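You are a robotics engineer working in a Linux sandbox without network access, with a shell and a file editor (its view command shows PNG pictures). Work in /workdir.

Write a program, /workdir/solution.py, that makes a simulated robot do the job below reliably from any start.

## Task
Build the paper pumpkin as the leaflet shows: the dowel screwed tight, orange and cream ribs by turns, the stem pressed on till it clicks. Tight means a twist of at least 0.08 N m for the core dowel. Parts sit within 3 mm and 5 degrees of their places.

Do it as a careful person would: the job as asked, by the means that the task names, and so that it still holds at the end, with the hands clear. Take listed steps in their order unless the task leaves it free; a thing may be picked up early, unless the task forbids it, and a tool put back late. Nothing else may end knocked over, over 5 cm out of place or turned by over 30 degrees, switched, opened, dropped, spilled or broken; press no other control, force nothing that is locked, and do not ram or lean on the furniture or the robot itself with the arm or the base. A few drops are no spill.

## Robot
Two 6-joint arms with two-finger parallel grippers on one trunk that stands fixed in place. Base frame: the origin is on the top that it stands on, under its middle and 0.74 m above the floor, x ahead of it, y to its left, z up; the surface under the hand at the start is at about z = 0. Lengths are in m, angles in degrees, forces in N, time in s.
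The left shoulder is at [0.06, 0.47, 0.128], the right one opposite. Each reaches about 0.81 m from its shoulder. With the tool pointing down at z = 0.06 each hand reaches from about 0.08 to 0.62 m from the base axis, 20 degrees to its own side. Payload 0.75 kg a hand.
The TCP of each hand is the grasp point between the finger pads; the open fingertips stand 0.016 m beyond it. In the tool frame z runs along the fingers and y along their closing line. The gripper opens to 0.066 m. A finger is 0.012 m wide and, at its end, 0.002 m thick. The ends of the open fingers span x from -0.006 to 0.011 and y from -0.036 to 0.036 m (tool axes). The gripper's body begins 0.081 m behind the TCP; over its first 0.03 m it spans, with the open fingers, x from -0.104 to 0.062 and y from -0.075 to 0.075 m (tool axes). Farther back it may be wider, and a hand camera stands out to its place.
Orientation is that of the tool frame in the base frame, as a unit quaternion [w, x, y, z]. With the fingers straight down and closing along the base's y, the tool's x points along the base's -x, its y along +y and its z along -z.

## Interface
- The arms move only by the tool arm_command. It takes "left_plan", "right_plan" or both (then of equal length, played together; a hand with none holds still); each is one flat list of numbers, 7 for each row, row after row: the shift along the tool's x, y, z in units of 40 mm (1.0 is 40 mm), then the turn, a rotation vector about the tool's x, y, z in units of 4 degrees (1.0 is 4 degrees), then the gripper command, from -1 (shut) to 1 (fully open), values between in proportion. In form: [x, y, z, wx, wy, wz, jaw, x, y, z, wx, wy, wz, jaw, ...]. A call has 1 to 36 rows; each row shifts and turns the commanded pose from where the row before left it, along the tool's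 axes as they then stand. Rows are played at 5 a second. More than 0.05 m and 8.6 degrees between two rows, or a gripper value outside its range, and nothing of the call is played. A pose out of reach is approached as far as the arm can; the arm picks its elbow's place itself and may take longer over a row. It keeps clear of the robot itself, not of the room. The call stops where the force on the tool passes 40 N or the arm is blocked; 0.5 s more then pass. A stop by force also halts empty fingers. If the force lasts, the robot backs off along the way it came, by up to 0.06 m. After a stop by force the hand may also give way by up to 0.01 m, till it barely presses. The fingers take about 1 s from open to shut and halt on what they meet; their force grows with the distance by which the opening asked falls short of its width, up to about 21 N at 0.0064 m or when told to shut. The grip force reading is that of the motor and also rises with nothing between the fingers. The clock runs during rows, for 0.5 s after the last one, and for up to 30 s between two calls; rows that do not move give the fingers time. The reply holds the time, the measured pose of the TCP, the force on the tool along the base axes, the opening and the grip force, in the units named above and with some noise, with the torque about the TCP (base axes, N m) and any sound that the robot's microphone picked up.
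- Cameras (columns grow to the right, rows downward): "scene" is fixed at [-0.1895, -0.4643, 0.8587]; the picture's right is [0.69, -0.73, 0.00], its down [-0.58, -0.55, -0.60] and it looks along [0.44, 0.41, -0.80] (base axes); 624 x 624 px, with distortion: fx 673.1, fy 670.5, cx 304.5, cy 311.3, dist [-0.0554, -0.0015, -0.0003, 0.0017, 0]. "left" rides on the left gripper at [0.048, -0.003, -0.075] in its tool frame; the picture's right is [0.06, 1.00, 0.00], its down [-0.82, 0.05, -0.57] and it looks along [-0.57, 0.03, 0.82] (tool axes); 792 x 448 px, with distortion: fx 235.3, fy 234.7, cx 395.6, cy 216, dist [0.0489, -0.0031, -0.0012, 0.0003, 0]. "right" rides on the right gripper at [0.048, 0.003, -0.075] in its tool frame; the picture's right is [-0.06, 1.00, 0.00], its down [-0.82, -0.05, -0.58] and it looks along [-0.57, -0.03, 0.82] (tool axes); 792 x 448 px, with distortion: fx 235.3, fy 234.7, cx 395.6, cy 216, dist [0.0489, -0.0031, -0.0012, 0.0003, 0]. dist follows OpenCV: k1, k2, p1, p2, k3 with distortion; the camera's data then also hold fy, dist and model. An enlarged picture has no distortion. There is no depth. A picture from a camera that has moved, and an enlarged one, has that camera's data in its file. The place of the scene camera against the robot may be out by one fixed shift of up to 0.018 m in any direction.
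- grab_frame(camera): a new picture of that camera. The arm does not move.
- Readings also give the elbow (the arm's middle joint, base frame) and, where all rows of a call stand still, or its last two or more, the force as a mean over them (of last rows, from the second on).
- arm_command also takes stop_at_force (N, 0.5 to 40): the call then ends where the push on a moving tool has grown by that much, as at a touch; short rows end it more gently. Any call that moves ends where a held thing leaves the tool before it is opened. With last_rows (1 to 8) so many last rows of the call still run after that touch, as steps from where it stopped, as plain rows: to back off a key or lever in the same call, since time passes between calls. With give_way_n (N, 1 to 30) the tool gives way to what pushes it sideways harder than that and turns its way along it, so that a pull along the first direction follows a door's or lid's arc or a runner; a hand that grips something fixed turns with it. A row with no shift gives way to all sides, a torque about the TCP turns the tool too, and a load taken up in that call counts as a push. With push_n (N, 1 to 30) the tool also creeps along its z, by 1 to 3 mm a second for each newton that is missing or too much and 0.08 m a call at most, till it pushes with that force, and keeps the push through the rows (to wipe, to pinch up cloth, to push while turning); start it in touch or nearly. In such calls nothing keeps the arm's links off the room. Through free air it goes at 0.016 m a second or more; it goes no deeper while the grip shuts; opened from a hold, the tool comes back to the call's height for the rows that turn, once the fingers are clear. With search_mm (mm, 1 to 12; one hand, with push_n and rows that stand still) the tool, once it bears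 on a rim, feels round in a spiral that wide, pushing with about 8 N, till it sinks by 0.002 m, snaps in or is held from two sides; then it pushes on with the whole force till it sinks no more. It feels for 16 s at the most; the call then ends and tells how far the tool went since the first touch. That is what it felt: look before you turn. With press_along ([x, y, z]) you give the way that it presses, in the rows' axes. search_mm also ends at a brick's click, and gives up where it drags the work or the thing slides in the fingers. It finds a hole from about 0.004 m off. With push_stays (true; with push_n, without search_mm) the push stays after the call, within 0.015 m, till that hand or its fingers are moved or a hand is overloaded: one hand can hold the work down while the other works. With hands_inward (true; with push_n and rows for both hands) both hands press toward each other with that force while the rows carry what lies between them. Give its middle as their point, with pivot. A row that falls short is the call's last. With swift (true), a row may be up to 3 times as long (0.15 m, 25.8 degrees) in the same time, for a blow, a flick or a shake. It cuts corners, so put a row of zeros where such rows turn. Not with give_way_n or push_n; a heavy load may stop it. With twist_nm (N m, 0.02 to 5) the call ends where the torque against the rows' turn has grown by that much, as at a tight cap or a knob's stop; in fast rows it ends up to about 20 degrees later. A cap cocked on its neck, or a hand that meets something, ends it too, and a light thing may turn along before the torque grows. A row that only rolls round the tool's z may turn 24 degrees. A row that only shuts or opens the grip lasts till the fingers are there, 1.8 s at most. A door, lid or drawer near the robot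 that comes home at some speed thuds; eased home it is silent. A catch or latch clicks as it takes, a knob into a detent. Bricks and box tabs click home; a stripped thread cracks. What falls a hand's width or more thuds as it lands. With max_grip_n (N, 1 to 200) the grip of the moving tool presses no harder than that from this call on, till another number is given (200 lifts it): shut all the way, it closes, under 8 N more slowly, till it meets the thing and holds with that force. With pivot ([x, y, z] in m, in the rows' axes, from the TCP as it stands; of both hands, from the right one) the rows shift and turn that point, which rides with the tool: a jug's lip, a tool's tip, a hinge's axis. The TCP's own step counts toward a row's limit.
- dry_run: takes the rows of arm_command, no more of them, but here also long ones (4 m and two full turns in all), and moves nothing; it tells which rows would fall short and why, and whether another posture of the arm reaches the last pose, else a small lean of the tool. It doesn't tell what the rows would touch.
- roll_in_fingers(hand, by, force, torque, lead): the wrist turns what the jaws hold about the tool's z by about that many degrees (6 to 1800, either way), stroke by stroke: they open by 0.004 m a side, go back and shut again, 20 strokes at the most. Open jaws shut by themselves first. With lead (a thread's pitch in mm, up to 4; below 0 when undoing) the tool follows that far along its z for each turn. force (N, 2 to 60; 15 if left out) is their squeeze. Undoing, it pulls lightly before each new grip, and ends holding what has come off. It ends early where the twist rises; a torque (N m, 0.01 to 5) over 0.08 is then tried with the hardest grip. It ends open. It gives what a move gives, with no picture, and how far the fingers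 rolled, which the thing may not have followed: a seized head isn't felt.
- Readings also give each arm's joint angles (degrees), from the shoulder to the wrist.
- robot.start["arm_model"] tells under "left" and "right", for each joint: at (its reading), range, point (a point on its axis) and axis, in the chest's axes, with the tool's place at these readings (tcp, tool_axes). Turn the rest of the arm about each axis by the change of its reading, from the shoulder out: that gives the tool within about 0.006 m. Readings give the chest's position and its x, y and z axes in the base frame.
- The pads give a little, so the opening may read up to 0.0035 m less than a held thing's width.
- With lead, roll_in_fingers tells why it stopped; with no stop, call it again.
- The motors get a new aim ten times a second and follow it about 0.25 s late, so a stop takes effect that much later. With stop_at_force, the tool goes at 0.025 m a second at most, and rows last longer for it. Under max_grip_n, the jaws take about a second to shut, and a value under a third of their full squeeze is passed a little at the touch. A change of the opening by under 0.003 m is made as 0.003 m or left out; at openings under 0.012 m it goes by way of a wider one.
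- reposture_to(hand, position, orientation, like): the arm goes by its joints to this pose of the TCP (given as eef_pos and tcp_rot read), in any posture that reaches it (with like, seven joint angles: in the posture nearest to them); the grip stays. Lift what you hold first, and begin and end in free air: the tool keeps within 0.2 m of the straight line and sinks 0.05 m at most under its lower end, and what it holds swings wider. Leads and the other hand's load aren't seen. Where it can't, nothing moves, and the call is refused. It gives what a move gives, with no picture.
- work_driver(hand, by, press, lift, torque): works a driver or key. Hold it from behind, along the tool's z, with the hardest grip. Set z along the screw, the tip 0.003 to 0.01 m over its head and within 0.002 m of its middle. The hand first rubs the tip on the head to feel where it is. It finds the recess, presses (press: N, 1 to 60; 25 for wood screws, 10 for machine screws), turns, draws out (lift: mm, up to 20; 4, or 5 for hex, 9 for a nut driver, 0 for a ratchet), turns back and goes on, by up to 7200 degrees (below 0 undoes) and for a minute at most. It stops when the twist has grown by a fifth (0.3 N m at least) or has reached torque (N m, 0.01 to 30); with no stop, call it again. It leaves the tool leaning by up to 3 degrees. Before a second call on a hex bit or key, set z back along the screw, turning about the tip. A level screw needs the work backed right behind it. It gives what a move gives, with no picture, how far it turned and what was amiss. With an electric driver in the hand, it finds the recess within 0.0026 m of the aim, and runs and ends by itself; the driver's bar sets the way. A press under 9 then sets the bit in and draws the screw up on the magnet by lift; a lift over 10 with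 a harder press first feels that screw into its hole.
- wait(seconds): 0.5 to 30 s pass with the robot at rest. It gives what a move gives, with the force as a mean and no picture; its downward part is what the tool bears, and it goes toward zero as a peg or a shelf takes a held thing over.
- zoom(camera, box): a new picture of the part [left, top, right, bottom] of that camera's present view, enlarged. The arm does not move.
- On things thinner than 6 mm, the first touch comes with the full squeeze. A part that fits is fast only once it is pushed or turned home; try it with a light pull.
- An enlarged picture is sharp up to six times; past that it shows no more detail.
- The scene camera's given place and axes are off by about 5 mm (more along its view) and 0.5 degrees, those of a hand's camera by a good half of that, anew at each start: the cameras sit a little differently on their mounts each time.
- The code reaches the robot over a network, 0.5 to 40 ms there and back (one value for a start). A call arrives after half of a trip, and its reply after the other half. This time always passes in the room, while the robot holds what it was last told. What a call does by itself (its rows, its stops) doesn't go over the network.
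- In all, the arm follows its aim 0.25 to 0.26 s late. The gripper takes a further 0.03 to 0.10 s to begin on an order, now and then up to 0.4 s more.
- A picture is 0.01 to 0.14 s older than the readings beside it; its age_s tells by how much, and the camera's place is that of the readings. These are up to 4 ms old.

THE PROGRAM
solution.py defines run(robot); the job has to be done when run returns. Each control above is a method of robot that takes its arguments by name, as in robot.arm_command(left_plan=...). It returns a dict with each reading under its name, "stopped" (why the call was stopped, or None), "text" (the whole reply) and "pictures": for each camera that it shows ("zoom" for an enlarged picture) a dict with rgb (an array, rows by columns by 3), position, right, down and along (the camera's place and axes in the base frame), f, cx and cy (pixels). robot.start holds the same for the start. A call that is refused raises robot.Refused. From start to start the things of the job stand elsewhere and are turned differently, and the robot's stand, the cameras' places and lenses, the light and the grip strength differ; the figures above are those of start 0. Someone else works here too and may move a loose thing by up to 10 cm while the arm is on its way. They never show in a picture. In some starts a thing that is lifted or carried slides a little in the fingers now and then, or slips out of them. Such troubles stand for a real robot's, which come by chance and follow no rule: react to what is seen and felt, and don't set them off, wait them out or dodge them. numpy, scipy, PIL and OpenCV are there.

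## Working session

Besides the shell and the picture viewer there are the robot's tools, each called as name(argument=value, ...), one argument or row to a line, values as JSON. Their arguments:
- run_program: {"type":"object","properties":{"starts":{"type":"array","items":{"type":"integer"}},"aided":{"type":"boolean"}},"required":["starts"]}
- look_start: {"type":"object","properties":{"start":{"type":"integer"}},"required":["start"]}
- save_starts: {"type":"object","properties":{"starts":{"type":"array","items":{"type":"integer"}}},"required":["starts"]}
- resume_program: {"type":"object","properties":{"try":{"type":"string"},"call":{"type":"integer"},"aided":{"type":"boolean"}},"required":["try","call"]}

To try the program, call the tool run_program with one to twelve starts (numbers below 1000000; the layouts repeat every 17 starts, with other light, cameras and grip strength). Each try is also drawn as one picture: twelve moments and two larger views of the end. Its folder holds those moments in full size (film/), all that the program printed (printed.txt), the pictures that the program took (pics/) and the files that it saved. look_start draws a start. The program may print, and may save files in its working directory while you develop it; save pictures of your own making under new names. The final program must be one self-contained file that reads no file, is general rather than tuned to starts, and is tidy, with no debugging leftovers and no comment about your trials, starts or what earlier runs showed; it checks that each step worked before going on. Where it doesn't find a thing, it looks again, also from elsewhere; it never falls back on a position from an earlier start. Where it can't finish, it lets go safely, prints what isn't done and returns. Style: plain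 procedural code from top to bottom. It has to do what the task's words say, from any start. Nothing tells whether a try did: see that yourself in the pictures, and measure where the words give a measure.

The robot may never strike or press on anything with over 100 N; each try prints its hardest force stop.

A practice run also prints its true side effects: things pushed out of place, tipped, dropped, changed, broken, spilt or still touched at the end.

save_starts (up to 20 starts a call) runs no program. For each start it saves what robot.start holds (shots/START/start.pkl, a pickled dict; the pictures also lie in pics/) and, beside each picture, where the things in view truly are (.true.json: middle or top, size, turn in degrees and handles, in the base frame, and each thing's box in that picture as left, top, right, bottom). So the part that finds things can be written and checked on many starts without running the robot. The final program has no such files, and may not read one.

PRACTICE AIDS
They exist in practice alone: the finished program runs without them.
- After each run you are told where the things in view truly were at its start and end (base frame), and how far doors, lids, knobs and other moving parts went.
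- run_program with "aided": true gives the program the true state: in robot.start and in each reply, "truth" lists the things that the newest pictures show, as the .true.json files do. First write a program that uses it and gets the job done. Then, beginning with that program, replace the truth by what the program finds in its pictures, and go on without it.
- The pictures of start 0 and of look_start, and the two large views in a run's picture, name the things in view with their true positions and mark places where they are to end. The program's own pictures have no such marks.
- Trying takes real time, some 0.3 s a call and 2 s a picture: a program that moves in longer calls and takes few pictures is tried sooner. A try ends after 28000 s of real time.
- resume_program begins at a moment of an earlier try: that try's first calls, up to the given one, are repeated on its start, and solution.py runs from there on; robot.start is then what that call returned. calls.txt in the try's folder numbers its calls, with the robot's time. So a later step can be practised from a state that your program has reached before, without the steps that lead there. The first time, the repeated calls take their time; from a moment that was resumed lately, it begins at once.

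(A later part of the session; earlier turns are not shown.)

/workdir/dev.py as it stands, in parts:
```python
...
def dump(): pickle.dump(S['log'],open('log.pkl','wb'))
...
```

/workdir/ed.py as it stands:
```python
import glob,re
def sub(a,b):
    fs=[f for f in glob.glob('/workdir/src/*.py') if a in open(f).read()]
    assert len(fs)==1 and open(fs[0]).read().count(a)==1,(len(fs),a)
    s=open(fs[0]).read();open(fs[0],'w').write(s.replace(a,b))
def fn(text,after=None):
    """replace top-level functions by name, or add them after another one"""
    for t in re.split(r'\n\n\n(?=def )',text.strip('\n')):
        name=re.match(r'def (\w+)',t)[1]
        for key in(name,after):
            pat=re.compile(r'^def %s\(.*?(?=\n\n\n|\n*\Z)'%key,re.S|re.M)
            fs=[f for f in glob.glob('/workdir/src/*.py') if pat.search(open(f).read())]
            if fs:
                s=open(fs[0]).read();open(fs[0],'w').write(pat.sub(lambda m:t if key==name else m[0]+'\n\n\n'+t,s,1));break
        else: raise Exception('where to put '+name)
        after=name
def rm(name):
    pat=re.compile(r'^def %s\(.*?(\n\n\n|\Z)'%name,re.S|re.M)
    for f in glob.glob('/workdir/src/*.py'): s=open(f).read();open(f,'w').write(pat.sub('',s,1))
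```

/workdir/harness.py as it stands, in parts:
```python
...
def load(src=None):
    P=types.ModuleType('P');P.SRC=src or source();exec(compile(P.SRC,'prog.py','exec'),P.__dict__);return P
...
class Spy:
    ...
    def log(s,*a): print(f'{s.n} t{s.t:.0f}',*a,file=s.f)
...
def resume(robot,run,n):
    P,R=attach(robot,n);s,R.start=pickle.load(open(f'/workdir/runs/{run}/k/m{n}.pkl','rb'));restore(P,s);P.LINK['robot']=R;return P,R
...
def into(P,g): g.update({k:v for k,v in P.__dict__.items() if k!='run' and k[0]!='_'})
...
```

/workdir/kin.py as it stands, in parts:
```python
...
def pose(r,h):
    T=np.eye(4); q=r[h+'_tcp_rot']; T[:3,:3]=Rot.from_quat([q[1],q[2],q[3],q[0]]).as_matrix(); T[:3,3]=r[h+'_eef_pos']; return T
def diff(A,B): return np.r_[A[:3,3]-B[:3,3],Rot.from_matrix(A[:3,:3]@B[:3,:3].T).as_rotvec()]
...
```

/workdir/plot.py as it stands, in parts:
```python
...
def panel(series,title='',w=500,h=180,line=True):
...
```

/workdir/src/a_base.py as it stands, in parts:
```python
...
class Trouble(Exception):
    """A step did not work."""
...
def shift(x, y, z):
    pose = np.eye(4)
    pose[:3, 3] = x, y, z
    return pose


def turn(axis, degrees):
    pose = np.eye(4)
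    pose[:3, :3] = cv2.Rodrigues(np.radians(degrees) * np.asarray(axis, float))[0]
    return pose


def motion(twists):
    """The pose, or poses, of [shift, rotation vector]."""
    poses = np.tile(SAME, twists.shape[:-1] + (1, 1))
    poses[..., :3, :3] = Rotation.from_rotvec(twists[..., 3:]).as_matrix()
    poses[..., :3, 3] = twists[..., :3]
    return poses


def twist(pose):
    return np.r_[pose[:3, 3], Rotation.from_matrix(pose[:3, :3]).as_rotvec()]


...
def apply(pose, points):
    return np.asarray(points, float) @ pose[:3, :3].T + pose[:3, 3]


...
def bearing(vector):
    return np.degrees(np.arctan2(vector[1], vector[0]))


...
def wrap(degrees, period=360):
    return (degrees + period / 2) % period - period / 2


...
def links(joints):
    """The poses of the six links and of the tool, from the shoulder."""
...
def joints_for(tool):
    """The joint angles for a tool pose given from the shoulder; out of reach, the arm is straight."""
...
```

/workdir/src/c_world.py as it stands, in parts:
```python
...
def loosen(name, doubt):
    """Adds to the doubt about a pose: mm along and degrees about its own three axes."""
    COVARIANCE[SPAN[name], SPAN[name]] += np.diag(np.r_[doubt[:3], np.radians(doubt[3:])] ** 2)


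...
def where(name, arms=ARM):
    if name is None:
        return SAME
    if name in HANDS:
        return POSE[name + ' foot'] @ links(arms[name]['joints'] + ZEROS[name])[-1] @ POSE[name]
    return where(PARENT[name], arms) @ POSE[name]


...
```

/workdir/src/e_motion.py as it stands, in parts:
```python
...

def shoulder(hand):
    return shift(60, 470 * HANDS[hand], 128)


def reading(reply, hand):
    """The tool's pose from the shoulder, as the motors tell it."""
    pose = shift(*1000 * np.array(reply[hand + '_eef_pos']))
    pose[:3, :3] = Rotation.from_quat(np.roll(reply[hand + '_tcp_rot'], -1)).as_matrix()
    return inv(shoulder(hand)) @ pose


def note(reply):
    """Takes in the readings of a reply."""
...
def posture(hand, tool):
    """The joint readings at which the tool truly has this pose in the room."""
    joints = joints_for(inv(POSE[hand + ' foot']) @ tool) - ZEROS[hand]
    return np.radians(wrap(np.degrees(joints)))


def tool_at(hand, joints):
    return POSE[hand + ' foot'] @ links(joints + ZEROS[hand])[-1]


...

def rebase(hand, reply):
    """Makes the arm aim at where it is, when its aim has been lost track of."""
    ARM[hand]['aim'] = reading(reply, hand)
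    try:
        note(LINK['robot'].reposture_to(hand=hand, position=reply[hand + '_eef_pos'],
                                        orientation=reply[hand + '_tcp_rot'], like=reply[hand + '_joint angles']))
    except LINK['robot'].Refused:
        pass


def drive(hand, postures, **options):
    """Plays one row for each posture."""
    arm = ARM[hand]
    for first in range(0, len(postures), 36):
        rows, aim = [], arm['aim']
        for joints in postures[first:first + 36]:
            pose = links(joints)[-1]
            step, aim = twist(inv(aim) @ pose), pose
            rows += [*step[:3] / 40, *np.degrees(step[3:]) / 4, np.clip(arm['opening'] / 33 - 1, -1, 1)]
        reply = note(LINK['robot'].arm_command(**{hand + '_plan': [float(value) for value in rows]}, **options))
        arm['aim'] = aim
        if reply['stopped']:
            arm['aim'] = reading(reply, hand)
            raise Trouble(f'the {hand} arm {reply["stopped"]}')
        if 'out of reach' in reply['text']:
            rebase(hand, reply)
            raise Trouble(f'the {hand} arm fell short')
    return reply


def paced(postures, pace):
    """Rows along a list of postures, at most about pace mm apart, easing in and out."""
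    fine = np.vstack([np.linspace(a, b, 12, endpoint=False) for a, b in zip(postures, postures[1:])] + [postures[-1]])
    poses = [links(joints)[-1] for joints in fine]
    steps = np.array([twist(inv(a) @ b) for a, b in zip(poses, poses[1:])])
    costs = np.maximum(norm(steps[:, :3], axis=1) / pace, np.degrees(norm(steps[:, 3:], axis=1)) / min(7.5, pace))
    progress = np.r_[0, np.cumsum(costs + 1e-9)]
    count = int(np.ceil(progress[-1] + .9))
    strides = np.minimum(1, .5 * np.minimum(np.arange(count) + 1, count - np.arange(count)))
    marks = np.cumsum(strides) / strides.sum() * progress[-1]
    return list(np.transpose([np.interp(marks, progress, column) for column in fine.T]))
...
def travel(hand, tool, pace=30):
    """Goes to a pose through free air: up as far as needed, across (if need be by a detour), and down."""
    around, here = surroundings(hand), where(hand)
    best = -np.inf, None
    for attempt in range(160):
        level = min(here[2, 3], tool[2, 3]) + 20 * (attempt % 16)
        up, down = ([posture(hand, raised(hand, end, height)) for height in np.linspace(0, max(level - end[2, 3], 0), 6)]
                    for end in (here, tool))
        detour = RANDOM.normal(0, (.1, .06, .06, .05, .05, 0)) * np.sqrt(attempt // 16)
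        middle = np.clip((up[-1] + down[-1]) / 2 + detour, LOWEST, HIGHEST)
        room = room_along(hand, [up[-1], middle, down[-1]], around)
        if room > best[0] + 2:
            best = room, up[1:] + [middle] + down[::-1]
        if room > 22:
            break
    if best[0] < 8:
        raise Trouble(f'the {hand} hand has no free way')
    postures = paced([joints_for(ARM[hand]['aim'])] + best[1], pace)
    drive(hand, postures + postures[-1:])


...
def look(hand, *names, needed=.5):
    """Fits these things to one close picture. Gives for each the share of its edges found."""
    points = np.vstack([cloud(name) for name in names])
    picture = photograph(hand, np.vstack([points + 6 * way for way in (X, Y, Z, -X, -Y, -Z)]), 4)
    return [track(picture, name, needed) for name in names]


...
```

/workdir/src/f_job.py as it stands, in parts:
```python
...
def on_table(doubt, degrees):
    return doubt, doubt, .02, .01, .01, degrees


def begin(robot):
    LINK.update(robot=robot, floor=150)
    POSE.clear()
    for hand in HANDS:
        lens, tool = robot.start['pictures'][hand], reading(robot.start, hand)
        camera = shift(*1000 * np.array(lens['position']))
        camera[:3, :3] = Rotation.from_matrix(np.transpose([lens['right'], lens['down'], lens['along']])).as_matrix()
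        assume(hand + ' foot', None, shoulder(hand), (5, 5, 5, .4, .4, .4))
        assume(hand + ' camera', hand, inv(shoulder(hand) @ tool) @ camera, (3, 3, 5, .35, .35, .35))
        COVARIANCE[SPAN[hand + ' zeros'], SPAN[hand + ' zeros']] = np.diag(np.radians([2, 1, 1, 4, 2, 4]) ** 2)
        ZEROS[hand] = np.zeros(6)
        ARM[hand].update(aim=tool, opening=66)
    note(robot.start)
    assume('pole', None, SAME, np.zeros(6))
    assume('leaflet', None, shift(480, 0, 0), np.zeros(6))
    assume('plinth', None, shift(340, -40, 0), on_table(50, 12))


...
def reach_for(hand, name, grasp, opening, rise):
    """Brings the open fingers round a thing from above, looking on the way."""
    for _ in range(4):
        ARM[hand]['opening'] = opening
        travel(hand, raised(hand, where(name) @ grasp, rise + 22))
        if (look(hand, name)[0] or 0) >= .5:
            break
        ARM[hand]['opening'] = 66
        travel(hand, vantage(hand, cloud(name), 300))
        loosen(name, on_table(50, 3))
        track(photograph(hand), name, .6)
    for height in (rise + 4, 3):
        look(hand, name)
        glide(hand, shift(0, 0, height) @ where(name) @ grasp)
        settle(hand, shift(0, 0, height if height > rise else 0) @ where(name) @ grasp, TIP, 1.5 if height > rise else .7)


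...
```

resume_program(
  try="018_start0",
  call=97,
)

```text
start 0: the program ran to its end; ended at 244 s after 125 calls; force stops 0; side effects: rib orange0 is still touched; picture: runs/024_start0/film.png
truly, at the start (base frame, m): pumpkin plinth middle [0.384, -0.026, 0.016], turned -70.0 degrees; orange pumpkin rib middle [0.274, 0.162, 0.062], turned -89.0 degrees; cream pumpkin rib middle [0.317, -0.248, 0.062], turned -90.0 degrees; orange pumpkin rib middle [0.317, 0.163, 0.062], turned -89.0 degrees; cream pumpkin rib middle [0.36, -0.248, 0.062], turned -90.0 degrees; orange pumpkin rib middle [0.36, 0.164, 0.062], turned -89.0 degrees; cream pumpkin rib middle [0.403, -0.248, 0.062], turned -90.0 degrees; orange pumpkin rib middle [0.403, 0.165, 0.062], turned -89.0 degrees; cream pumpkin rib middle [0.446, -0.248, 0.062], turned -90.0 degrees; orange pumpkin rib middle [0.446, 0.166, 0.062], turned -89.0 degrees; cream pumpkin rib middle [0.489, -0.249, 0.062], turned -90.0 degrees; pumpkin crown middle [0.229, 0.055, 0.004], turned -142.0 degrees; pumpkin leaf middle [0.216, -0.343, 0.002], turned -9.0 degrees; pumpkin leaf middle [0.402, -0.353, 0.022], turned -90.0 degrees; core dowel middle [0.402, 0.277, 0.07], turned 91.0 degrees; pumpkin stem middle [0.495, -0.436, 0.01], turned 177.0 degrees
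truly, at the end (base frame, m): pumpkin plinth middle [0.238, -0.007, 0.016], turned -73.0 degrees; orange pumpkin rib middle [0.174, -0.005, 0.149], turned 179.0 degrees; cream pumpkin rib middle [0.317, -0.248, 0.062], turned -90.0 degrees; orange pumpkin rib middle [0.317, 0.164, 0.062], turned -89.0 degrees; cream pumpkin rib middle [0.36, -0.248, 0.062], turned -90.0 degrees; orange pumpkin rib middle [0.36, 0.165, 0.062], turned -89.0 degrees; cream pumpkin rib middle [0.403, -0.248, 0.062], turned -90.0 degrees; orange pumpkin rib middle [0.402, 0.165, 0.062], turned -89.0 degrees; cream pumpkin rib middle [0.446, -0.248, 0.062], turned -90.0 degrees; orange pumpkin rib middle [0.445, 0.166, 0.062], turned -89.0 degrees; cream pumpkin rib middle [0.489, -0.249, 0.062], turned -90.0 degrees; pumpkin crown middle [0.208, 0.073, 0.004], turned 177.0 degrees; pumpkin leaf middle [0.216, -0.343, 0.002], turned -9.0 degrees; pumpkin leaf middle [0.402, -0.353, 0.022], turned -90.0 degrees; core dowel middle [0.402, 0.278, 0.07], turned 91.0 degrees; pumpkin stem middle [0.495, -0.436, 0.01], turned 177.0 degrees
```

```bash
cd /workdir && cat runs/024_start*/log.txt | cut -c1-290 | sed 's/  */ /g'
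```

```text
112 t165 wait sd [0.05, 0.04, 0.05] ac [0.41, -0.23, -0.48] [-0.1 -0.1 0. 0.1 0.1 -0. 0. 0. 0. -0. -0. -0. ]
132 t179 zero sd [0.04, 0.16, 0.09] ac [0.43, -0.04, -0.07] [ 0.1 0. -0. -0. -0. -0. -0. -0. -0. -0. -0. -0. -0. -0. 0. 0. 0. 0. 0. 0. ]
166 t204 ramp sd [0.34, 0.28, 0.42] ac [0.41, 0.12, 0.02] [ 0.1 0.1 -0.1 0.2 0.6 0.1 -0.3 0.2 -0. -0.1 0.3 0. 0. -0.1 -0.3 -0.1 -1.1 -0.8 -0.3 0.3 0.2 0.2 0.1 -0.2 0.5 0.2 0.3 -0.1 0. 0.1]
194 t224 ramp3 sd [0.37, 0.55, 2.18] ac [0.06, -0.27, -0.37] [-0. 0.3 -0.1 -0.4 -0.3 0.4 0.7 -0.1 -0.4 0.2 -0.3 -0.1 -0.1 -0.6 -0.2 0.2 0.2 0.8 0.3 -0.4 -0.4 -0.1 0.7 -0.4 0.3 -0.3]
222 t244 rampstop sd [0.33, 0.22, 0.62] ac [-0.05, 0.2, 0.14] [-0.1 -0.9 0. -0.1 -0.1 0.3 0.2 -0.2 0.1 0.8 0. 0.2 0.1 0.1 0.4 -0.3 0.3 -0.1 0.3 -0.3 0.2 -0.3 -0.5 -0.1]
```

```bash
cd /workdir && cp -r src src_old1 && python - <<'E'
from ed import *
rm('aim_of');rm('steered')
sub('''def shoulder(hand):''','''STIFFNESS = np.array([43e3, 265e3, 227e3, 78e3, 37e3, 10e3])


def shoulder(hand):''')
fn('''
def softness(joints, push=0):
    """How far the joints' aims must lead to bear the arm and push down, and their play from friction."""
    poses = links(joints)
    tip, span = apply(poses[-1], TIP), norm(poses[3][:2, 3] + poses[-1][:2, 3]) / 2
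    torques = [pose[:3, axis] @ np.cross(tip - pose[:3, 3], -push * Z) for pose, axis in zip(poses, AXES)]
    lead = torques / STIFFNESS + np.radians([0, -.0035, .0013, 0, 0, 0]) * span
    return lead, np.radians([.14, .28 + .0018 * span, .47, .2, .28, .15])


def aim_at_reading(hand, reply):
    aim = reading(reply, hand)
    joints = joints_for(aim)
    ARM[hand].update(aim=aim, goal=joints, wish=joints, bias=-softness(joints)[0], slack=np.zeros(6))
''','leeway')
fn('''
def rebase(hand, reply):
    """Makes the arm aim at where it is, when its aim has been lost track of."""
    aim_at_reading(hand, reply)
    try:
        note(LINK['robot'].reposture_to(hand=hand, position=reply[hand + '_eef_pos'],
                                        orientation=reply[hand + '_tcp_rot'], like=reply[hand + '_joint angles']))
    except LINK['robot'].Refused:
        pass


def play(hand, steps, **options):
    """Sends steps of the aim to the robot, as rows."""
    jaw = np.clip(ARM[hand]['opening'] / 33 - 1, -1, 1)
    for first in range(0, len(steps), 36):
        rows = [[*step[:3] / 40, *np.degrees(step[3:]) / 4, jaw] for step in steps[first:first + 36]]
        reply = note(LINK['robot'].arm_command(**{hand + '_plan': np.ravel(rows).tolist()}, **options))
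        if reply['stopped']:
            aim_at_reading(hand, reply)
            raise Trouble(f'the {hand} arm {reply["stopped"]}')
        if 'out of reach' in reply['text']:
            rebase(hand, reply)
            raise Trouble(f'the {hand} arm fell short')
    return reply


def drive(hand, postures, push=0, free=True, **options):
    """Takes the arm through the postures, a row each, leading every joint by its sag and its play.

    In free air, what the arm misses at the end is learnt for the next move."""
    arm, wishes, slacks, steps = ARM[hand], [ARM[hand]['wish']], [], []
    for joints in postures:
        lead, spare = softness(joints, push)
        wishes.append(joints + lead + arm['bias'])
        arm['slack'] = np.clip(arm['slack'] + np.degrees(wishes[-1] - wishes[-2]) / .25, -1, 1)
        slacks.append(.85 * spare * arm['slack'])
    for wish, slack in zip(wishes, slacks + slacks[-1:]):
        aim, length = links(wish + slack)[-1], 2
        while length > 1:
            step = twist(inv(arm['aim']) @ aim)
            length = max(norm(step[:3]) / 48, np.degrees(norm(step[3:])) / 8.4, 1)
            steps.append(step / np.ceil(length))
            arm['aim'] = arm['aim'] @ motion(steps[-1])
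    arm.update(goal=postures[-1], wish=wishes[-1])
    reply = play(hand, steps, **options)
    if free:
        arm['bias'] = arm['bias'] + .7 * np.clip(arm['goal'] - arm['joints'], -.03, .03)
    return reply


def glide(hand, tool, pace=8, **options):
    """Goes straight to a pose."""
    start = tool_at(hand, ARM[hand]['goal'])
    postures = [posture(hand, start @ motion(twist(inv(start) @ tool) * share)) for share in np.linspace(0, 1, 7)]
    return drive(hand, paced(postures, pace), **options)


def settle(hand, tool, point=TIP, across=.7, height=1.5, tries=8):
    """Nudges a point of the hand into place."""
    for _ in range(tries):
        miss = apply(tool, point) - apply(where(hand), point)
        if norm(miss[:2]) < across and abs(miss[2]) < height:
            return True
        drive(hand, [posture(hand, tool)])
    return False


def set_jaws(hand, opening, **options):
    ARM[hand]['opening'] = opening
    return play(hand, [np.zeros(6)], **options)
''')
sub("postures = paced([joints_for(ARM[hand]['aim'])] + best[1], pace)\n    drive(hand, postures + postures[-1:])","drive(hand, paced([ARM[hand]['goal']] + best[1], pace))")
sub("        ARM[hand].update(aim=tool, opening=66)\n","        ARM[hand]['opening'] = 66\n        aim_at_reading(hand, robot.start)\n")
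E
cat > solution.py <<'E'
import sys;sys.path.insert(0,'/workdir')
from harness import *
def adopt(P):
    for h in HANDS:
        a=ARM[h];q=a['joints'];w=joints_for(a['aim']);a.update(goal=q,wish=w,bias=w-q-softness(q)[0],slack=np.zeros(6))
def run(robot):
    P,R=resume(robot,'018_start0',97);into(P,globals());adopt(P)
    h='left';rib='orange rib 1';tab=np.array([37.5,0,-13]);np.set_printoptions(precision=1)
    for yaw,offs in((170,(0,1,-1,1.7,-1.7)),(250,(0,1,-1,1.7,-1.7))):
      k=min(range(10),key=lambda k:abs(wrap(bearing(where('plinth')[:3,0])+36*k-yaw)))
      goal=lambda:where('plinth')@turn(Z,36*k)@shift(0,0,20)
      def err():
        D=inv(goal())@where(rib);return apply(D,tab)-tab
      for dy in offs:
        T=lambda z:goal()@shift(0,dy,z)@inv(POSE[rib])
        glide(h,T(40),8);loosen(rib,(.3,.1,.3,.2,.5,.2));loosen('plinth',on_table(.5,.5));look(h,'plinth',rib);pt=apply(POSE[rib],tab);E=[err()]
        for z in(28,21,16.5): glide(h,T(z),5);E.append(err())
        settle(h,T(16),pt,.6,1.5);E.append(err())
        glide(h,T(10),3,free=False);E.append(err());F=[ARM[h]['force'][2]]
        if err()[2]<12.3:
            glide(h,T(0),3,free=False);E.append(err());F.append(ARM[h]['force'][2])
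        drive(h,[ARM[h]['joints']]*2,push=5,free=False);E.append(err());F.append(ARM[h]['force'][2])
        glide(h,T(17),4,free=False);E.append(err())
        log('dy',dy,*E,F)
E
```

```text
(no output)
```

resume_program(
  try="018_start0",
  call=97,
)

```text
start 0: the program ran to its end; ended at 310 s after 142 calls; force stops 0; side effects: rib orange0 is still touched; picture: runs/025_start0/film.png
truly, at the start (base frame, m): pumpkin plinth middle [0.384, -0.026, 0.016], turned -70.0 degrees; orange pumpkin rib middle [0.274, 0.162, 0.062], turned -89.0 degrees; cream pumpkin rib middle [0.317, -0.248, 0.062], turned -90.0 degrees; orange pumpkin rib middle [0.317, 0.163, 0.062], turned -89.0 degrees; cream pumpkin rib middle [0.36, -0.248, 0.062], turned -90.0 degrees; orange pumpkin rib middle [0.36, 0.164, 0.062], turned -89.0 degrees; cream pumpkin rib middle [0.403, -0.248, 0.062], turned -90.0 degrees; orange pumpkin rib middle [0.403, 0.165, 0.062], turned -89.0 degrees; cream pumpkin rib middle [0.446, -0.248, 0.062], turned -90.0 degrees; orange pumpkin rib middle [0.446, 0.166, 0.062], turned -89.0 degrees; cream pumpkin rib middle [0.489, -0.249, 0.062], turned -90.0 degrees; pumpkin crown middle [0.229, 0.055, 0.004], turned -142.0 degrees; pumpkin leaf middle [0.216, -0.343, 0.002], turned -9.0 degrees; pumpkin leaf middle [0.402, -0.353, 0.022], turned -90.0 degrees; core dowel middle [0.402, 0.277, 0.07], turned 91.0 degrees; pumpkin stem middle [0.495, -0.436, 0.01], turned 177.0 degrees
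truly, at the end (base frame, m): pumpkin plinth middle [0.238, -0.006, 0.016], turned -74.0 degrees; orange pumpkin rib middle [0.219, -0.056, 0.08], turned -110.0 degrees; cream pumpkin rib middle [0.317, -0.248, 0.062], turned -90.0 degrees; orange pumpkin rib middle [0.317, 0.164, 0.062], turned -89.0 degrees; cream pumpkin rib middle [0.36, -0.248, 0.062], turned -90.0 degrees; orange pumpkin rib middle [0.36, 0.165, 0.062], turned -89.0 degrees; cream pumpkin rib middle [0.403, -0.248, 0.062], turned -90.0 degrees; orange pumpkin rib middle [0.402, 0.165, 0.062], turned -89.0 degrees; cream pumpkin rib middle [0.446, -0.248, 0.062], turned -90.0 degrees; orange pumpkin rib middle [0.445, 0.166, 0.062], turned -89.0 degrees; cream pumpkin rib middle [0.489, -0.249, 0.062], turned -90.0 degrees; pumpkin crown middle [0.208, 0.075, 0.004], turned 178.0 degrees; pumpkin leaf middle [0.216, -0.343, 0.002], turned -9.0 degrees; pumpkin leaf middle [0.402, -0.353, 0.022], turned -90.0 degrees; core dowel middle [0.402, 0.278, 0.07], turned 91.0 degrees; pumpkin stem middle [0.495, -0.436, 0.01], turned 177.0 degrees
```

```bash
cd /workdir && cat runs/025_start*/log.txt | grep -v 'track' | cut -c1-290 | sed 's/  */ /g;s/np.float64//g'
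```

```text
106 t160 dy 0 [ 1.2 0.7 33.9] [ 1. 1.4 24.5] [ 0.8 0.8 20.5] [-0. 0.5 14.9] [-0. 0.5 14.9] [-0. -0.1 12.2] [-0.7 -0.2 1.8] [-0.7 -0. 1.3] [-0.1 -2. 16.3] [(0.1), (2.8), (9.9)]
122 t177 dy 1 [-0.8 0.5 40.1] [-0.6 1.7 30.4] [-0.3 1.1 23.1] [ 0.2 0.3 14.6] [-1.4 3.3 17.1] [ 0. 3.9 14.6] [ 0. 4. 14.6] [ 0.9 1. 17.9] [(15.6), (15.9)]
138 t195 dy -1 [ 1.3 -2.1 37.5] [ 0.9 -0.9 25.9] [-0.2 -1.3 20.9] [-1.1 -1.3 18.5] [-0.4 -1.3 15.8] [-0.4 -0.3 11.5] [-0.5 0.2 5.4] [ 0.4 -1.9 2.5] [-0.4 -0. 20.9] [(1.4), (3.8), (-0.3)]
153 t211 dy 1.7 [-1.5 3.4 45.7] [-0.2 0.9 27.6] [ 0.3 1.9 21.8] [ 0.3 2.7 17.2] [-0.1 1.2 16.4] [-0.6 3. 14.9] [-0.6 2.1 14.9] [-0.9 1.7 19.8] [(5.4), (7.0)]
170 t231 dy -1.7 [-0.3 -1.8 41.5] [-2. -1.1 32.6] [-0.5 -1.7 20. ] [ 0.1 -2.9 14.7] [-0.4 -2.6 16.2] [-0.2 -0.7 10.2] [-0.5 0.2 1.6] [-0.6 0.5 1.6] [-0.3 -1. 16. ] [(3.6), (6.6), (3.7)]
184 t247 dy 0 [ 0.4 -1. 40.3] [ 1.4 0.7 32.6] [ 0.1 -0.6 16.9] [-1. -0.3 17.1] [-0.1 0. 15.1] [ 0.3 0.4 13.6] [-1.3 -0.6 7. ] [-1.3 -0.7 10.7] [(5.1), (-0.1)]
200 t264 dy 1 [ 0.9 1.2 37.8] [ 0.6 -0.6 24.6] [-0. 0.3 22.1] [-0.7 2.3 15. ] [ 0. 0.9 16.6] [ 0.1 1.1 13.1] [-0.9 -0.4 8.2] [ 0.2 0.7 14.9] [(4.3), (-4.1)]
209 t276 dy -1 [-0.7 -1.6 39.9] [ 1. -1.5 27.1] [ 1. -1.5 21.7] [-0. -1.6 14.7] [-0. -1.6 14.7] [-0.4 -0.7 10.3] [-0.1 0.3 2.5] [-1.1 -0.4 1.2] [-0.2 0.4 19.2] [(2.6), (2.4), (8.2)]
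225 t293 dy 1.7 [ 1.3 1.6 42.4] [-0.8 2.5 26.4] [-1.4 1.6 21.5] [-0.2 2.7 15.6] [ 0.3 3.1 15.7] [ 0.5 2.7 14.8] [ 0.3 2.8 14.8] [-0.4 2.4 22.9] [(4.7), (5.9)]
239 t310 dy -1.7 [-1.2 -1. 43.1] [ 0.5 -2.7 26.6] [ 0.7 -2.9 19.8] [ 0.6 -1.7 17.7] [-0.1 -1.4 16.9] [ 0. -0.5 10.7] [ 0.1 -0.6 1.5] [ 0.2 -0.2 1.5] [-0.2 -1.1 17.4] [(2.5), (5.1), (13.5)]
```

```bash
cd /workdir && cp solution.py exp_insert.py && cat > solution.py <<'E'
import sys;sys.path.insert(0,'/workdir')
from harness import *
def run(robot):
    P,R=resume(robot,'018_start0',97);into(P,globals())
    h='left';a=ARM[h];rng=np.random.default_rng(2);D=[]
    def go(qs):
        st=[]
        for q in qs: T=links(q)[-1];st.append(twist(inv(a['aim'])@T));a['aim']=T
        r=play(h,st);D.append((np.array(qs),a['joints'],r['left_joint angles'],r['left_ft_force'],r['left_ft_torque'],r['time']))
    q=joints_for(a['aim']);q0=joints_for(shift(0,30,40)@a['aim']);go(np.linspace(q,q0,5)[1:]);q=q0.copy();v=np.zeros(6)
    s=np.radians([.25,.5,.5,.3,.35,.3])
    for i in range(260):
        v=.6*v+rng.normal(0,s)*.8*(1 if i//40%2 else .45)-.12*(q-q0);n=1+rng.integers(2);go(np.linspace(q,q+v,n+1)[1:]);q=q+v
    pickle.dump(D,open('d.pkl','wb'))
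E
```

```text
(no output)
```

resume_program(
  try="018_start0",
  call=97,
)

```text
start 0: the program ran to its end; ended at 364 s after 261 calls; force stops 0; side effects: rib orange0 is still touched; picture: runs/026_start0/film.png
truly, at the start (base frame, m): pumpkin plinth middle [0.384, -0.026, 0.016], turned -70.0 degrees; orange pumpkin rib middle [0.274, 0.162, 0.062], turned -89.0 degrees; cream pumpkin rib middle [0.317, -0.248, 0.062], turned -90.0 degrees; orange pumpkin rib middle [0.317, 0.163, 0.062], turned -89.0 degrees; cream pumpkin rib middle [0.36, -0.248, 0.062], turned -90.0 degrees; orange pumpkin rib middle [0.36, 0.164, 0.062], turned -89.0 degrees; cream pumpkin rib middle [0.403, -0.248, 0.062], turned -90.0 degrees; orange pumpkin rib middle [0.403, 0.165, 0.062], turned -89.0 degrees; cream pumpkin rib middle [0.446, -0.248, 0.062], turned -90.0 degrees; orange pumpkin rib middle [0.446, 0.166, 0.062], turned -89.0 degrees; cream pumpkin rib middle [0.489, -0.249, 0.062], turned -90.0 degrees; pumpkin crown middle [0.229, 0.055, 0.004], turned -142.0 degrees; pumpkin leaf middle [0.216, -0.343, 0.002], turned -9.0 degrees; pumpkin leaf middle [0.402, -0.353, 0.022], turned -90.0 degrees; core dowel middle [0.402, 0.277, 0.07], turned 91.0 degrees; pumpkin stem middle [0.495, -0.436, 0.01], turned 177.0 degrees
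truly, at the end (base frame, m): pumpkin plinth middle [0.238, -0.007, 0.016], turned -73.0 degrees; orange pumpkin rib middle [0.186, 0.023, 0.138], turned 179.0 degrees; cream pumpkin rib middle [0.317, -0.248, 0.062], turned -90.0 degrees; orange pumpkin rib middle [0.317, 0.164, 0.062], turned -89.0 degrees; cream pumpkin rib middle [0.36, -0.248, 0.062], turned -90.0 degrees; orange pumpkin rib middle [0.36, 0.165, 0.062], turned -89.0 degrees; cream pumpkin rib middle [0.403, -0.248, 0.062], turned -90.0 degrees; orange pumpkin rib middle [0.402, 0.165, 0.062], turned -89.0 degrees; cream pumpkin rib middle [0.446, -0.248, 0.062], turned -90.0 degrees; orange pumpkin rib middle [0.445, 0.166, 0.062], turned -89.0 degrees; cream pumpkin rib middle [0.489, -0.249, 0.062], turned -90.0 degrees; pumpkin crown middle [0.208, 0.073, 0.004], turned 177.0 degrees; pumpkin leaf middle [0.216, -0.343, 0.002], turned -9.0 degrees; pumpkin leaf middle [0.402, -0.353, 0.022], turned -90.0 degrees; core dowel middle [0.402, 0.278, 0.07], turned 91.0 degrees; pumpkin stem middle [0.495, -0.436, 0.01], turned 177.0 degrees
```

```bash
cd /workdir && cat > an13.py <<'E'
from harness import *
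from scipy.optimize import nnls
D=pickle.load(open('runs/026_start0/d.pkl','rb'))
A=np.degrees([d[0][-1] for d in D]);Q=np.degrees([d[1] for d in D]);J=np.array([d[2] for d in D])[:,[0,1,3,4,5,6]]*[-1,1,1,-1,1,-1]
print('pose-joints minus read joints',(Q-J).mean(0),(Q-J).std(0))
def playop(a,d):
    y=np.zeros(len(a));y[0]=a[0]
    for i in range(1,len(a)): y[i]=np.clip(y[i-1],a[i]-d,a[i]+d)
    return y
Rs=[]
for j in range(6):
    q=J[:,j];a=A[:,j];ds=np.arange(0,1.6,.02);e=[(q-playop(a,d))[10:].std() for d in ds];d=ds[np.argmin(e)]
    dd=d*np.array([0,.33,.66,1,1.33,2]);M=np.array([playop(a,x) for x in dd]).T[10:];w,_=nnls(M-M.mean(0),q[10:]-q[10:].mean());r=(q[10:]-M@w);r-=r.mean();Rs.append(r)
    print(j,'none',round(e[0],3),'d',round(d,2),'res',round(min(e),3),'PI',w,round(r.std(),3),'ac',np.array([np.mean(r[k:]*r[:-k])/r.var() for k in(1,2,4,8,16)]))
print(np.corrcoef(Rs))
import plot;print(open('plot.py').read()[:300])
pickle.dump(Rs,open('/tmp/rs.pkl','wb'))
E
python an13.py
```

```text
pose-joints minus read joints [ 0.01 -0.09  0.09 -0.04  0.01 -0.04] [0.04 0.05 0.07 0.05 0.07 0.06]
0 none 0.15 d 0.14 res 0.086 PI [0.   0.   0.31 0.51 0.   0.2 ] 0.085 ac [0.61 0.48 0.27 0.09 0.04]
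1 none 0.667 d 0.96 res 0.246 PI [0.   0.08 0.03 0.78 0.06 0.  ] 0.24 ac [0.93 0.86 0.76 0.65 0.46]
2 none 0.301 d 0.22 res 0.231 PI [0.   0.   0.56 0.08 0.2  0.15] 0.229 ac [0.66 0.48 0.34 0.19 0.23]
3 none 0.177 d 0.14 res 0.123 PI [0.   0.   0.61 0.13 0.   0.26] 0.122 ac [ 0.42  0.29  0.03 -0.09 -0.02]
4 none 0.237 d 0.16 res 0.198 PI [0.   0.29 0.38 0.   0.   0.35] 0.195 ac [0.44 0.19 0.05 0.04 0.02]
5 none 0.192 d 0.14 res 0.139 PI [0.   0.   0.27 0.42 0.34 0.  ] 0.138 ac [ 0.51  0.21 -0.05  0.08  0.  ]
[[ 1.   -0.02  0.21 -0.43 -0.13  0.4 ]
 [-0.02  1.   -0.46 -0.02  0.35  0.11]
 [ 0.21 -0.46  1.   -0.09 -0.57  0.01]
 [-0.43 -0.02 -0.09  1.    0.12 -0.29]
 [-0.13  0.35 -0.57  0.12  1.    0.03]
 [ 0.4   0.11  0.01 -0.29  0.03  1.  ]]
import numpy as np, cv2
COL=[(200,60,0),(0,120,255),(0,160,0),(0,0,200),(160,0,160),(120,120,0)]
def panel(series,title='',w=500,h=180,line=True):
    im=np.full((h,w,3),255,np.uint8)
    S=[(np.arange(len(s)),np.asarray(s,float)) if not isinstance(s,tuple) else (np.asarray(s[0],float),np.asarray(s[
```

```bash
cd /workdir && cat >> an13.py <<'E'
print('-----')
R=np.array(Rs).T;V=np.diff(A,axis=0,prepend=A[:1])[10:];big=(np.arange(10,261)-1)//40%2==1
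inn=R[1:]-.55*R[:-1];print('innov small',inn[~big[1:]].std(0),'big',inn[big[1:]].std(0))
n=np.array([len(d[0]) for d in D])[11:];print('1row',inn[n==1].std(0),'2row',inn[n==2].std(0))
for name,Xs in dict(ar=[R[:-1]],v=[R[:-1],V[1:],V[:-1]],va=[R[:-1],V[1:],V[:-1],A[11:]-A.mean(0)],t=[R[:-1],np.arange(len(R)-1)[:,None]]).items():
    Xm=np.hstack(Xs+[np.ones((len(R)-1,1))]);c=np.linalg.lstsq(Xm,R[1:],rcond=None)[0];print(name,(R[1:]-Xm@c).std(0).round(3).tolist())
P=load();Tq=[P.links(np.radians(j))[-1] for j in J[10:]];Tm=[P.links(np.radians(j))[-1] for j in J[10:]-R]
C=np.array([tw(P,P.inv(m)@t) for m,t in zip(Tm,Tq)]);print('cart',C.std(0));print(np.corrcoef(C.T))
cv2.imwrite('v/a.png',np.vstack([plot.panel([C[:,k]],str(k),1100,110) for k in range(6)]))
E
python an13.py | sed -n '/-----/,$p'
```

```text
-----
innov small [0.06 0.12 0.14 0.1  0.16 0.11] big [0.08 0.13 0.2  0.13 0.19 0.13]
1row [0.07 0.12 0.18 0.12 0.19 0.13] 2row [0.07 0.13 0.17 0.1  0.16 0.11]
ar [0.067, 0.085, 0.168, 0.111, 0.173, 0.118]
v [0.064, 0.076, 0.16, 0.106, 0.159, 0.112]
va [0.061, 0.076, 0.159, 0.104, 0.158, 0.109]
t [0.067, 0.084, 0.166, 0.111, 0.171, 0.118]
cart [0.62 0.79 1.78 0.27 0.15 0.13]
[[ 1.   -0.03 -0.1  -0.17  0.29 -0.26]
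 [-0.03  1.    0.08 -0.25  0.1   0.12]
 [-0.1   0.08  1.    0.8  -0.56  0.19]
 [-0.17 -0.25  0.8   1.   -0.49  0.18]
 [ 0.29  0.1  -0.56 -0.49  1.   -0.15]
 [-0.26  0.12  0.19  0.18 -0.15  1.  ]]
```

View /workdir/v/a.png

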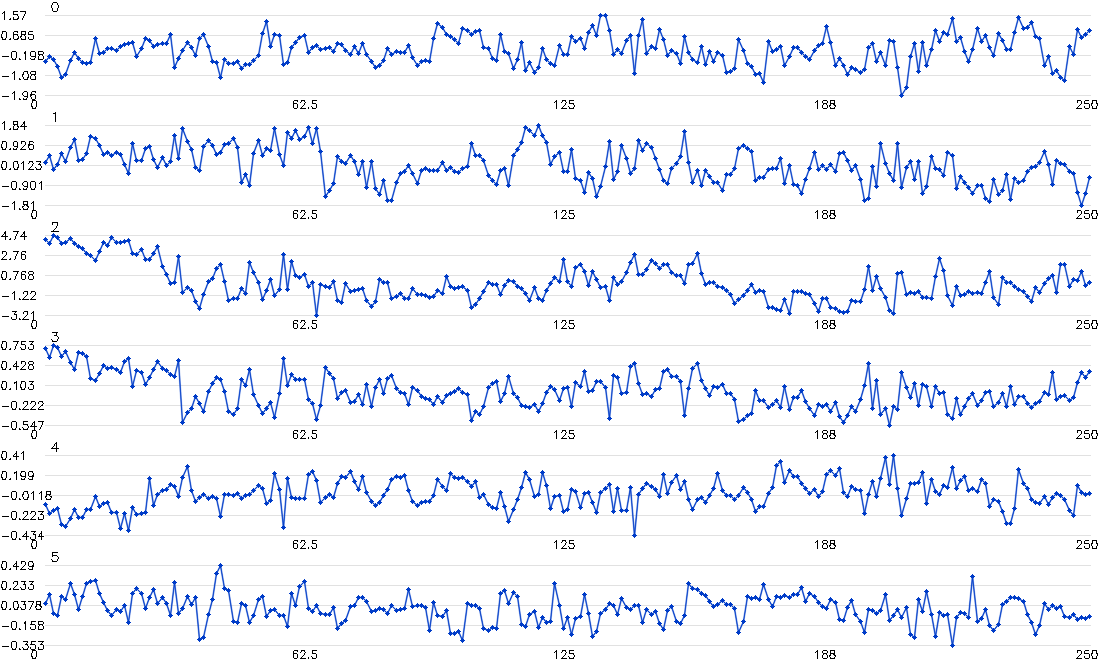

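```bash
cd /workdir && python - <<'E'
from ed import *
sub("np.radians([.14, .28 + .0018 * span, .47, .2, .28, .15])","np.radians([.11, .2 + .0013 * span, .25, .13, .16, .11])")
fn('''
def drive(hand, postures, push=0, learn=.5, **options):
    """Takes the arm through the postures, a row each, leading every joint by its sag and its play.

    A share of what the arm misses at the end is learnt for the next move."""
    arm, wishes, slacks, steps = ARM[hand], [ARM[hand]['wish']], [], []
    for joints in postures:
        lead, spare = softness(joints, push)
        wishes.append(joints + lead)
        arm['slack'] = np.clip(arm['slack'] + 2.5 * (wishes[-1] - wishes[-2]), -spare, spare)
        slacks.append(arm['slack'])
    for wish, slack in zip(wishes, slacks + slacks[-1:]):
        aim, length = links(wish + slack + arm['bias'])[-1], 2
        while length > 1:
            step = twist(inv(arm['aim']) @ aim)
            length = max(norm(step[:3]) / 48, np.degrees(norm(step[3:])) / 8.4, 1)
            steps.append(step / np.ceil(length))
            arm['aim'] = arm['aim'] @ motion(steps[-1])
    arm.update(goal=postures[-1], wish=wishes[-1])
    reply = play(hand, steps, **options)
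    arm['bias'] = arm['bias'] + learn * np.clip(arm['goal'] - arm['joints'], -.03, .03)
    return reply
''')
sub("drive(hand, paced([ARM[hand]['goal']] + best[1], pace))","drive(hand, paced([ARM[hand]['goal']] + best[1], pace) + best[1][-1:], learn=.7)")
E
cat > solution.py <<'E'
import sys;sys.path.insert(0,'/workdir')
from harness import *
def adopt(P):
    for h in HANDS:
        a=ARM[h];q=a['joints'];w=joints_for(a['aim']);a.update(goal=q,wish=q+softness(q)[0],bias=w-q-softness(q)[0],slack=np.zeros(6))
def run(robot):
    P,R=resume(robot,'018_start0',97);into(P,globals());adopt(P)
    h='left';rib='orange rib 1';tab=np.array([37.5,0,-13]);np.set_printoptions(precision=1)
    for yaw in (170,170,170,206,242,242,278,314,314,350,26):
        k=min(range(10),key=lambda k:abs(wrap(bearing(where('plinth')[:3,0])+36*k-yaw)))
        goal=lambda:where('plinth')@turn(Z,36*k)@shift(0,0,20)
        def err():
            D=inv(goal())@where(rib);return apply(D,tab)-tab
        T=lambda z:goal()@shift(0,0,z)@inv(POSE[rib])
        glide(h,T(55),12);glide(h,T(36),8);loosen(rib,(.3,.1,.3,.2,.5,.2));loosen('plinth',on_table(.5,.5));look(h,'plinth',rib);pt=apply(POSE[rib],tab);E=[err()]
        for z in(25,18): glide(h,T(z),5);E.append(err())
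        n=R.n;settle(h,T(17.5),pt,1,2.5);E.append(err());n=R.n-n
        glide(h,T(8),3,learn=0);E.append(err());F=[ARM[h]['force'][2]]
        if err()[2]<12.8:
            glide(h,T(0),3,learn=0,push=2);E.append(err());F.append(ARM[h]['force'][2])
            glide(h,T(0),push=8,learn=0);E.append(err());F.append(ARM[h]['force'][2])
        glide(h,T(20),4,learn=0);E.append(err())
        log(yaw,n,*E,F)
E
python - <<'E'
import sys;sys.path.insert(0,'/workdir')
from ed import *
fn('''
def aim_at_reading(hand, reply):
    aim = reading(reply, hand)
    joints = joints_for(aim)
    lead = softness(joints)[0]
    ARM[hand].update(aim=aim, goal=joints, wish=joints + lead, bias=-lead, slack=np.zeros(6))
''')
E
```

```text
(no output)
```

resume_program(
  try="018_start0",
  call=97,
)

```text
start 0: the program ran to its end; ended at 321 s after 139 calls; force stops 0; side effects: rib orange0 is still touched; picture: runs/027_start0/film.png
truly, at the start (base frame, m): pumpkin plinth middle [0.384, -0.026, 0.016], turned -70.0 degrees; orange pumpkin rib middle [0.274, 0.162, 0.062], turned -89.0 degrees; cream pumpkin rib middle [0.317, -0.248, 0.062], turned -90.0 degrees; orange pumpkin rib middle [0.317, 0.163, 0.062], turned -89.0 degrees; cream pumpkin rib middle [0.36, -0.248, 0.062], turned -90.0 degrees; orange pumpkin rib middle [0.36, 0.164, 0.062], turned -89.0 degrees; cream pumpkin rib middle [0.403, -0.248, 0.062], turned -90.0 degrees; orange pumpkin rib middle [0.403, 0.165, 0.062], turned -89.0 degrees; cream pumpkin rib middle [0.446, -0.248, 0.062], turned -90.0 degrees; orange pumpkin rib middle [0.446, 0.166, 0.062], turned -89.0 degrees; cream pumpkin rib middle [0.489, -0.249, 0.062], turned -90.0 degrees; pumpkin crown middle [0.229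, 0.055, 0.004], turned -142.0 degrees; pumpkin leaf middle [0.216, -0.343, 0.002], turned -9.0 degrees; pumpkin leaf middle [0.402, -0.353, 0.022], turned -90.0 degrees; core dowel middle [0.402, 0.277, 0.07], turned 91.0 degrees; pumpkin stem middle [0.495, -0.436, 0.01], turned 177.0 degrees
truly, at the end (base frame, m): pumpkin plinth middle [0.237, -0.001, 0.016], turned -52.0 degrees; orange pumpkin rib middle [0.278, 0.023, 0.08], turned 35.0 degrees; cream pumpkin rib middle [0.317, -0.248, 0.062], turned -90.0 degrees; orange pumpkin rib middle [0.317, 0.164, 0.062], turned -89.0 degrees; cream pumpkin rib middle [0.36, -0.248, 0.062], turned -90.0 degrees; orange pumpkin rib middle [0.36, 0.165, 0.062], turned -89.0 degrees; cream pumpkin rib middle [0.403, -0.248, 0.062], turned -90.0 degrees; orange pumpkin rib middle [0.402, 0.165, 0.062], turned -89.0 degrees; cream pumpkin rib middle [0.446, -0.248, 0.062], turned -90.0 degrees; orange pumpkin rib middle [0.445, 0.166, 0.062], turned -89.0 degrees; cream pumpkin rib middle [0.489, -0.249, 0.062], turned -90.0 degrees; pumpkin crown middle [0.203, 0.079, 0.004], turned 171.0 degrees; pumpkin leaf middle [0.216, -0.343, 0.002], turned -9.0 degrees; pumpkin leaf middle [0.402, -0.353, 0.022], turned -90.0 degrees; core dowel middle [0.402, 0.278, 0.07], turned 91.0 degrees; pumpkin stem middle [0.495, -0.436, 0.01], turned 177.0 degrees
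```

```bash
cd /workdir && cat runs/027_start*/log.txt | grep -v 'track' | cut -c1-290 | sed 's/  */ /g;s/np.float64//g'
```

```text
114 t168 170 8 [ 0.8 2. 32.8] [ 0.4 1.3 23.4] [ 1.1 0.5 16.4] [-0. -1.6 14.2] [-0.6 0.7 8.5] [-0.5 0.9 3.1] [0.3 0.3 2.6] [-0.8 2.2 30.2] [(1.4), (2.8), (0.3)]
124 t182 170 1 [-0.9 1. 44.6] [-0.4 2. 32.2] [-0.5 1.2 19.9] [-0.3 0.9 18.1] [-0.2 0. 8.5] [-0.4 0.8 3.3] [-0.2 1.2 3.3] [-0. -2.6 15. ] [(4.3), (16.7), (19.8)]
133 t194 170 0 [-0.6 0.8 35.4] [-0.5 -0.2 27.4] [-0.9 0.3 19.8] [-0.9 0.3 19.8] [-0.2 0.3 12.6] [-0.1 1.7 2.8] [-0.1 1.3 3. ] [ 0.1 -0.8 17.3] [(3.0), (13.7), (18.8)]
142 t207 206 0 [ 0.5 0.3 33.1] [ 0.3 -0.2 23.5] [ 0.4 0.3 18.1] [ 0.4 0.3 18.1] [-0.6 -0.3 7.5] [-0.2 1.2 2.1] [-0.3 1.4 2. ] [-0.9 -1.2 19.6] [(-0.4), (1.1), (17.6)]
152 t220 242 1 [-0.6 -1. 32.6] [-0. -0.2 23.2] [ 1.1 0.7 19.4] [ 0.5 0.1 16.3] [0.3 0.4 8. ] [-0.2 0.4 1.7] [-0.3 0.6 1.6] [-0.9 0.6 22.5] [(2.8), (5.1), (17.9)]
161 t233 242 0 [-1.2 0.2 33.2] [-0.3 0.5 23.7] [-0.1 0.6 17.2] [-0.1 0.6 17.2] [ 0.2 0.5 11. ] [0.1 0.1 1.7] [0. 0.2 1.7] [ 1.2 0.6 24.7] [(2.7), (5.0), (8.5)]
178 t253 278 8 [-2.4 -0.7 44.3] [-2.1 -0.3 20.5] [ 0.4 -0.3 20.1] [ 1.5 0.5 21.7] [ 0.3 -0.6 7.9] [ 1.1 -0.5 7.6] [ 1.3 -0.4 7.4] [-1.7 -0.7 8. ] [(12.0), (13.5), (21.5)]
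193 t271 314 8 [-2.5 0.6 22.7] [-1.1 0.1 20.7] [-0.1 -0.8 20.6] [ 1.6 0.2 20.9] [ 3.9 -1.8 20.3] [ 2.3 0.2 20.4] [(18.7)]
208 t288 314 8 [-2.3 0.9 23.7] [-0.5 -0.1 20.7] [-0.2 -0.7 20.6] [ 1.2 0.6 20.4] [ 3.2 -1.9 20.1] [ 2.3 -0.1 20.2] [(18.3)]
223 t305 350 8 [-0. 0.5 24. ] [-0.2 0.6 20.4] [-0.2 -0. 20.3] [ 0.7 -0.8 20.2] [ 1.7 -2.4 20. ] [ 0.9 2.3 20.9] [(17.9)]
236 t321 26 6 [ 0.4 1. 27.7] [ 2.8 0.7 19.4] [ 2.8 -0.6 19.4] [-0.2 -0.7 19.5] [-1.1 -4.2 19.4] [-4.8 2.3 22.3] [(19.6)]
```

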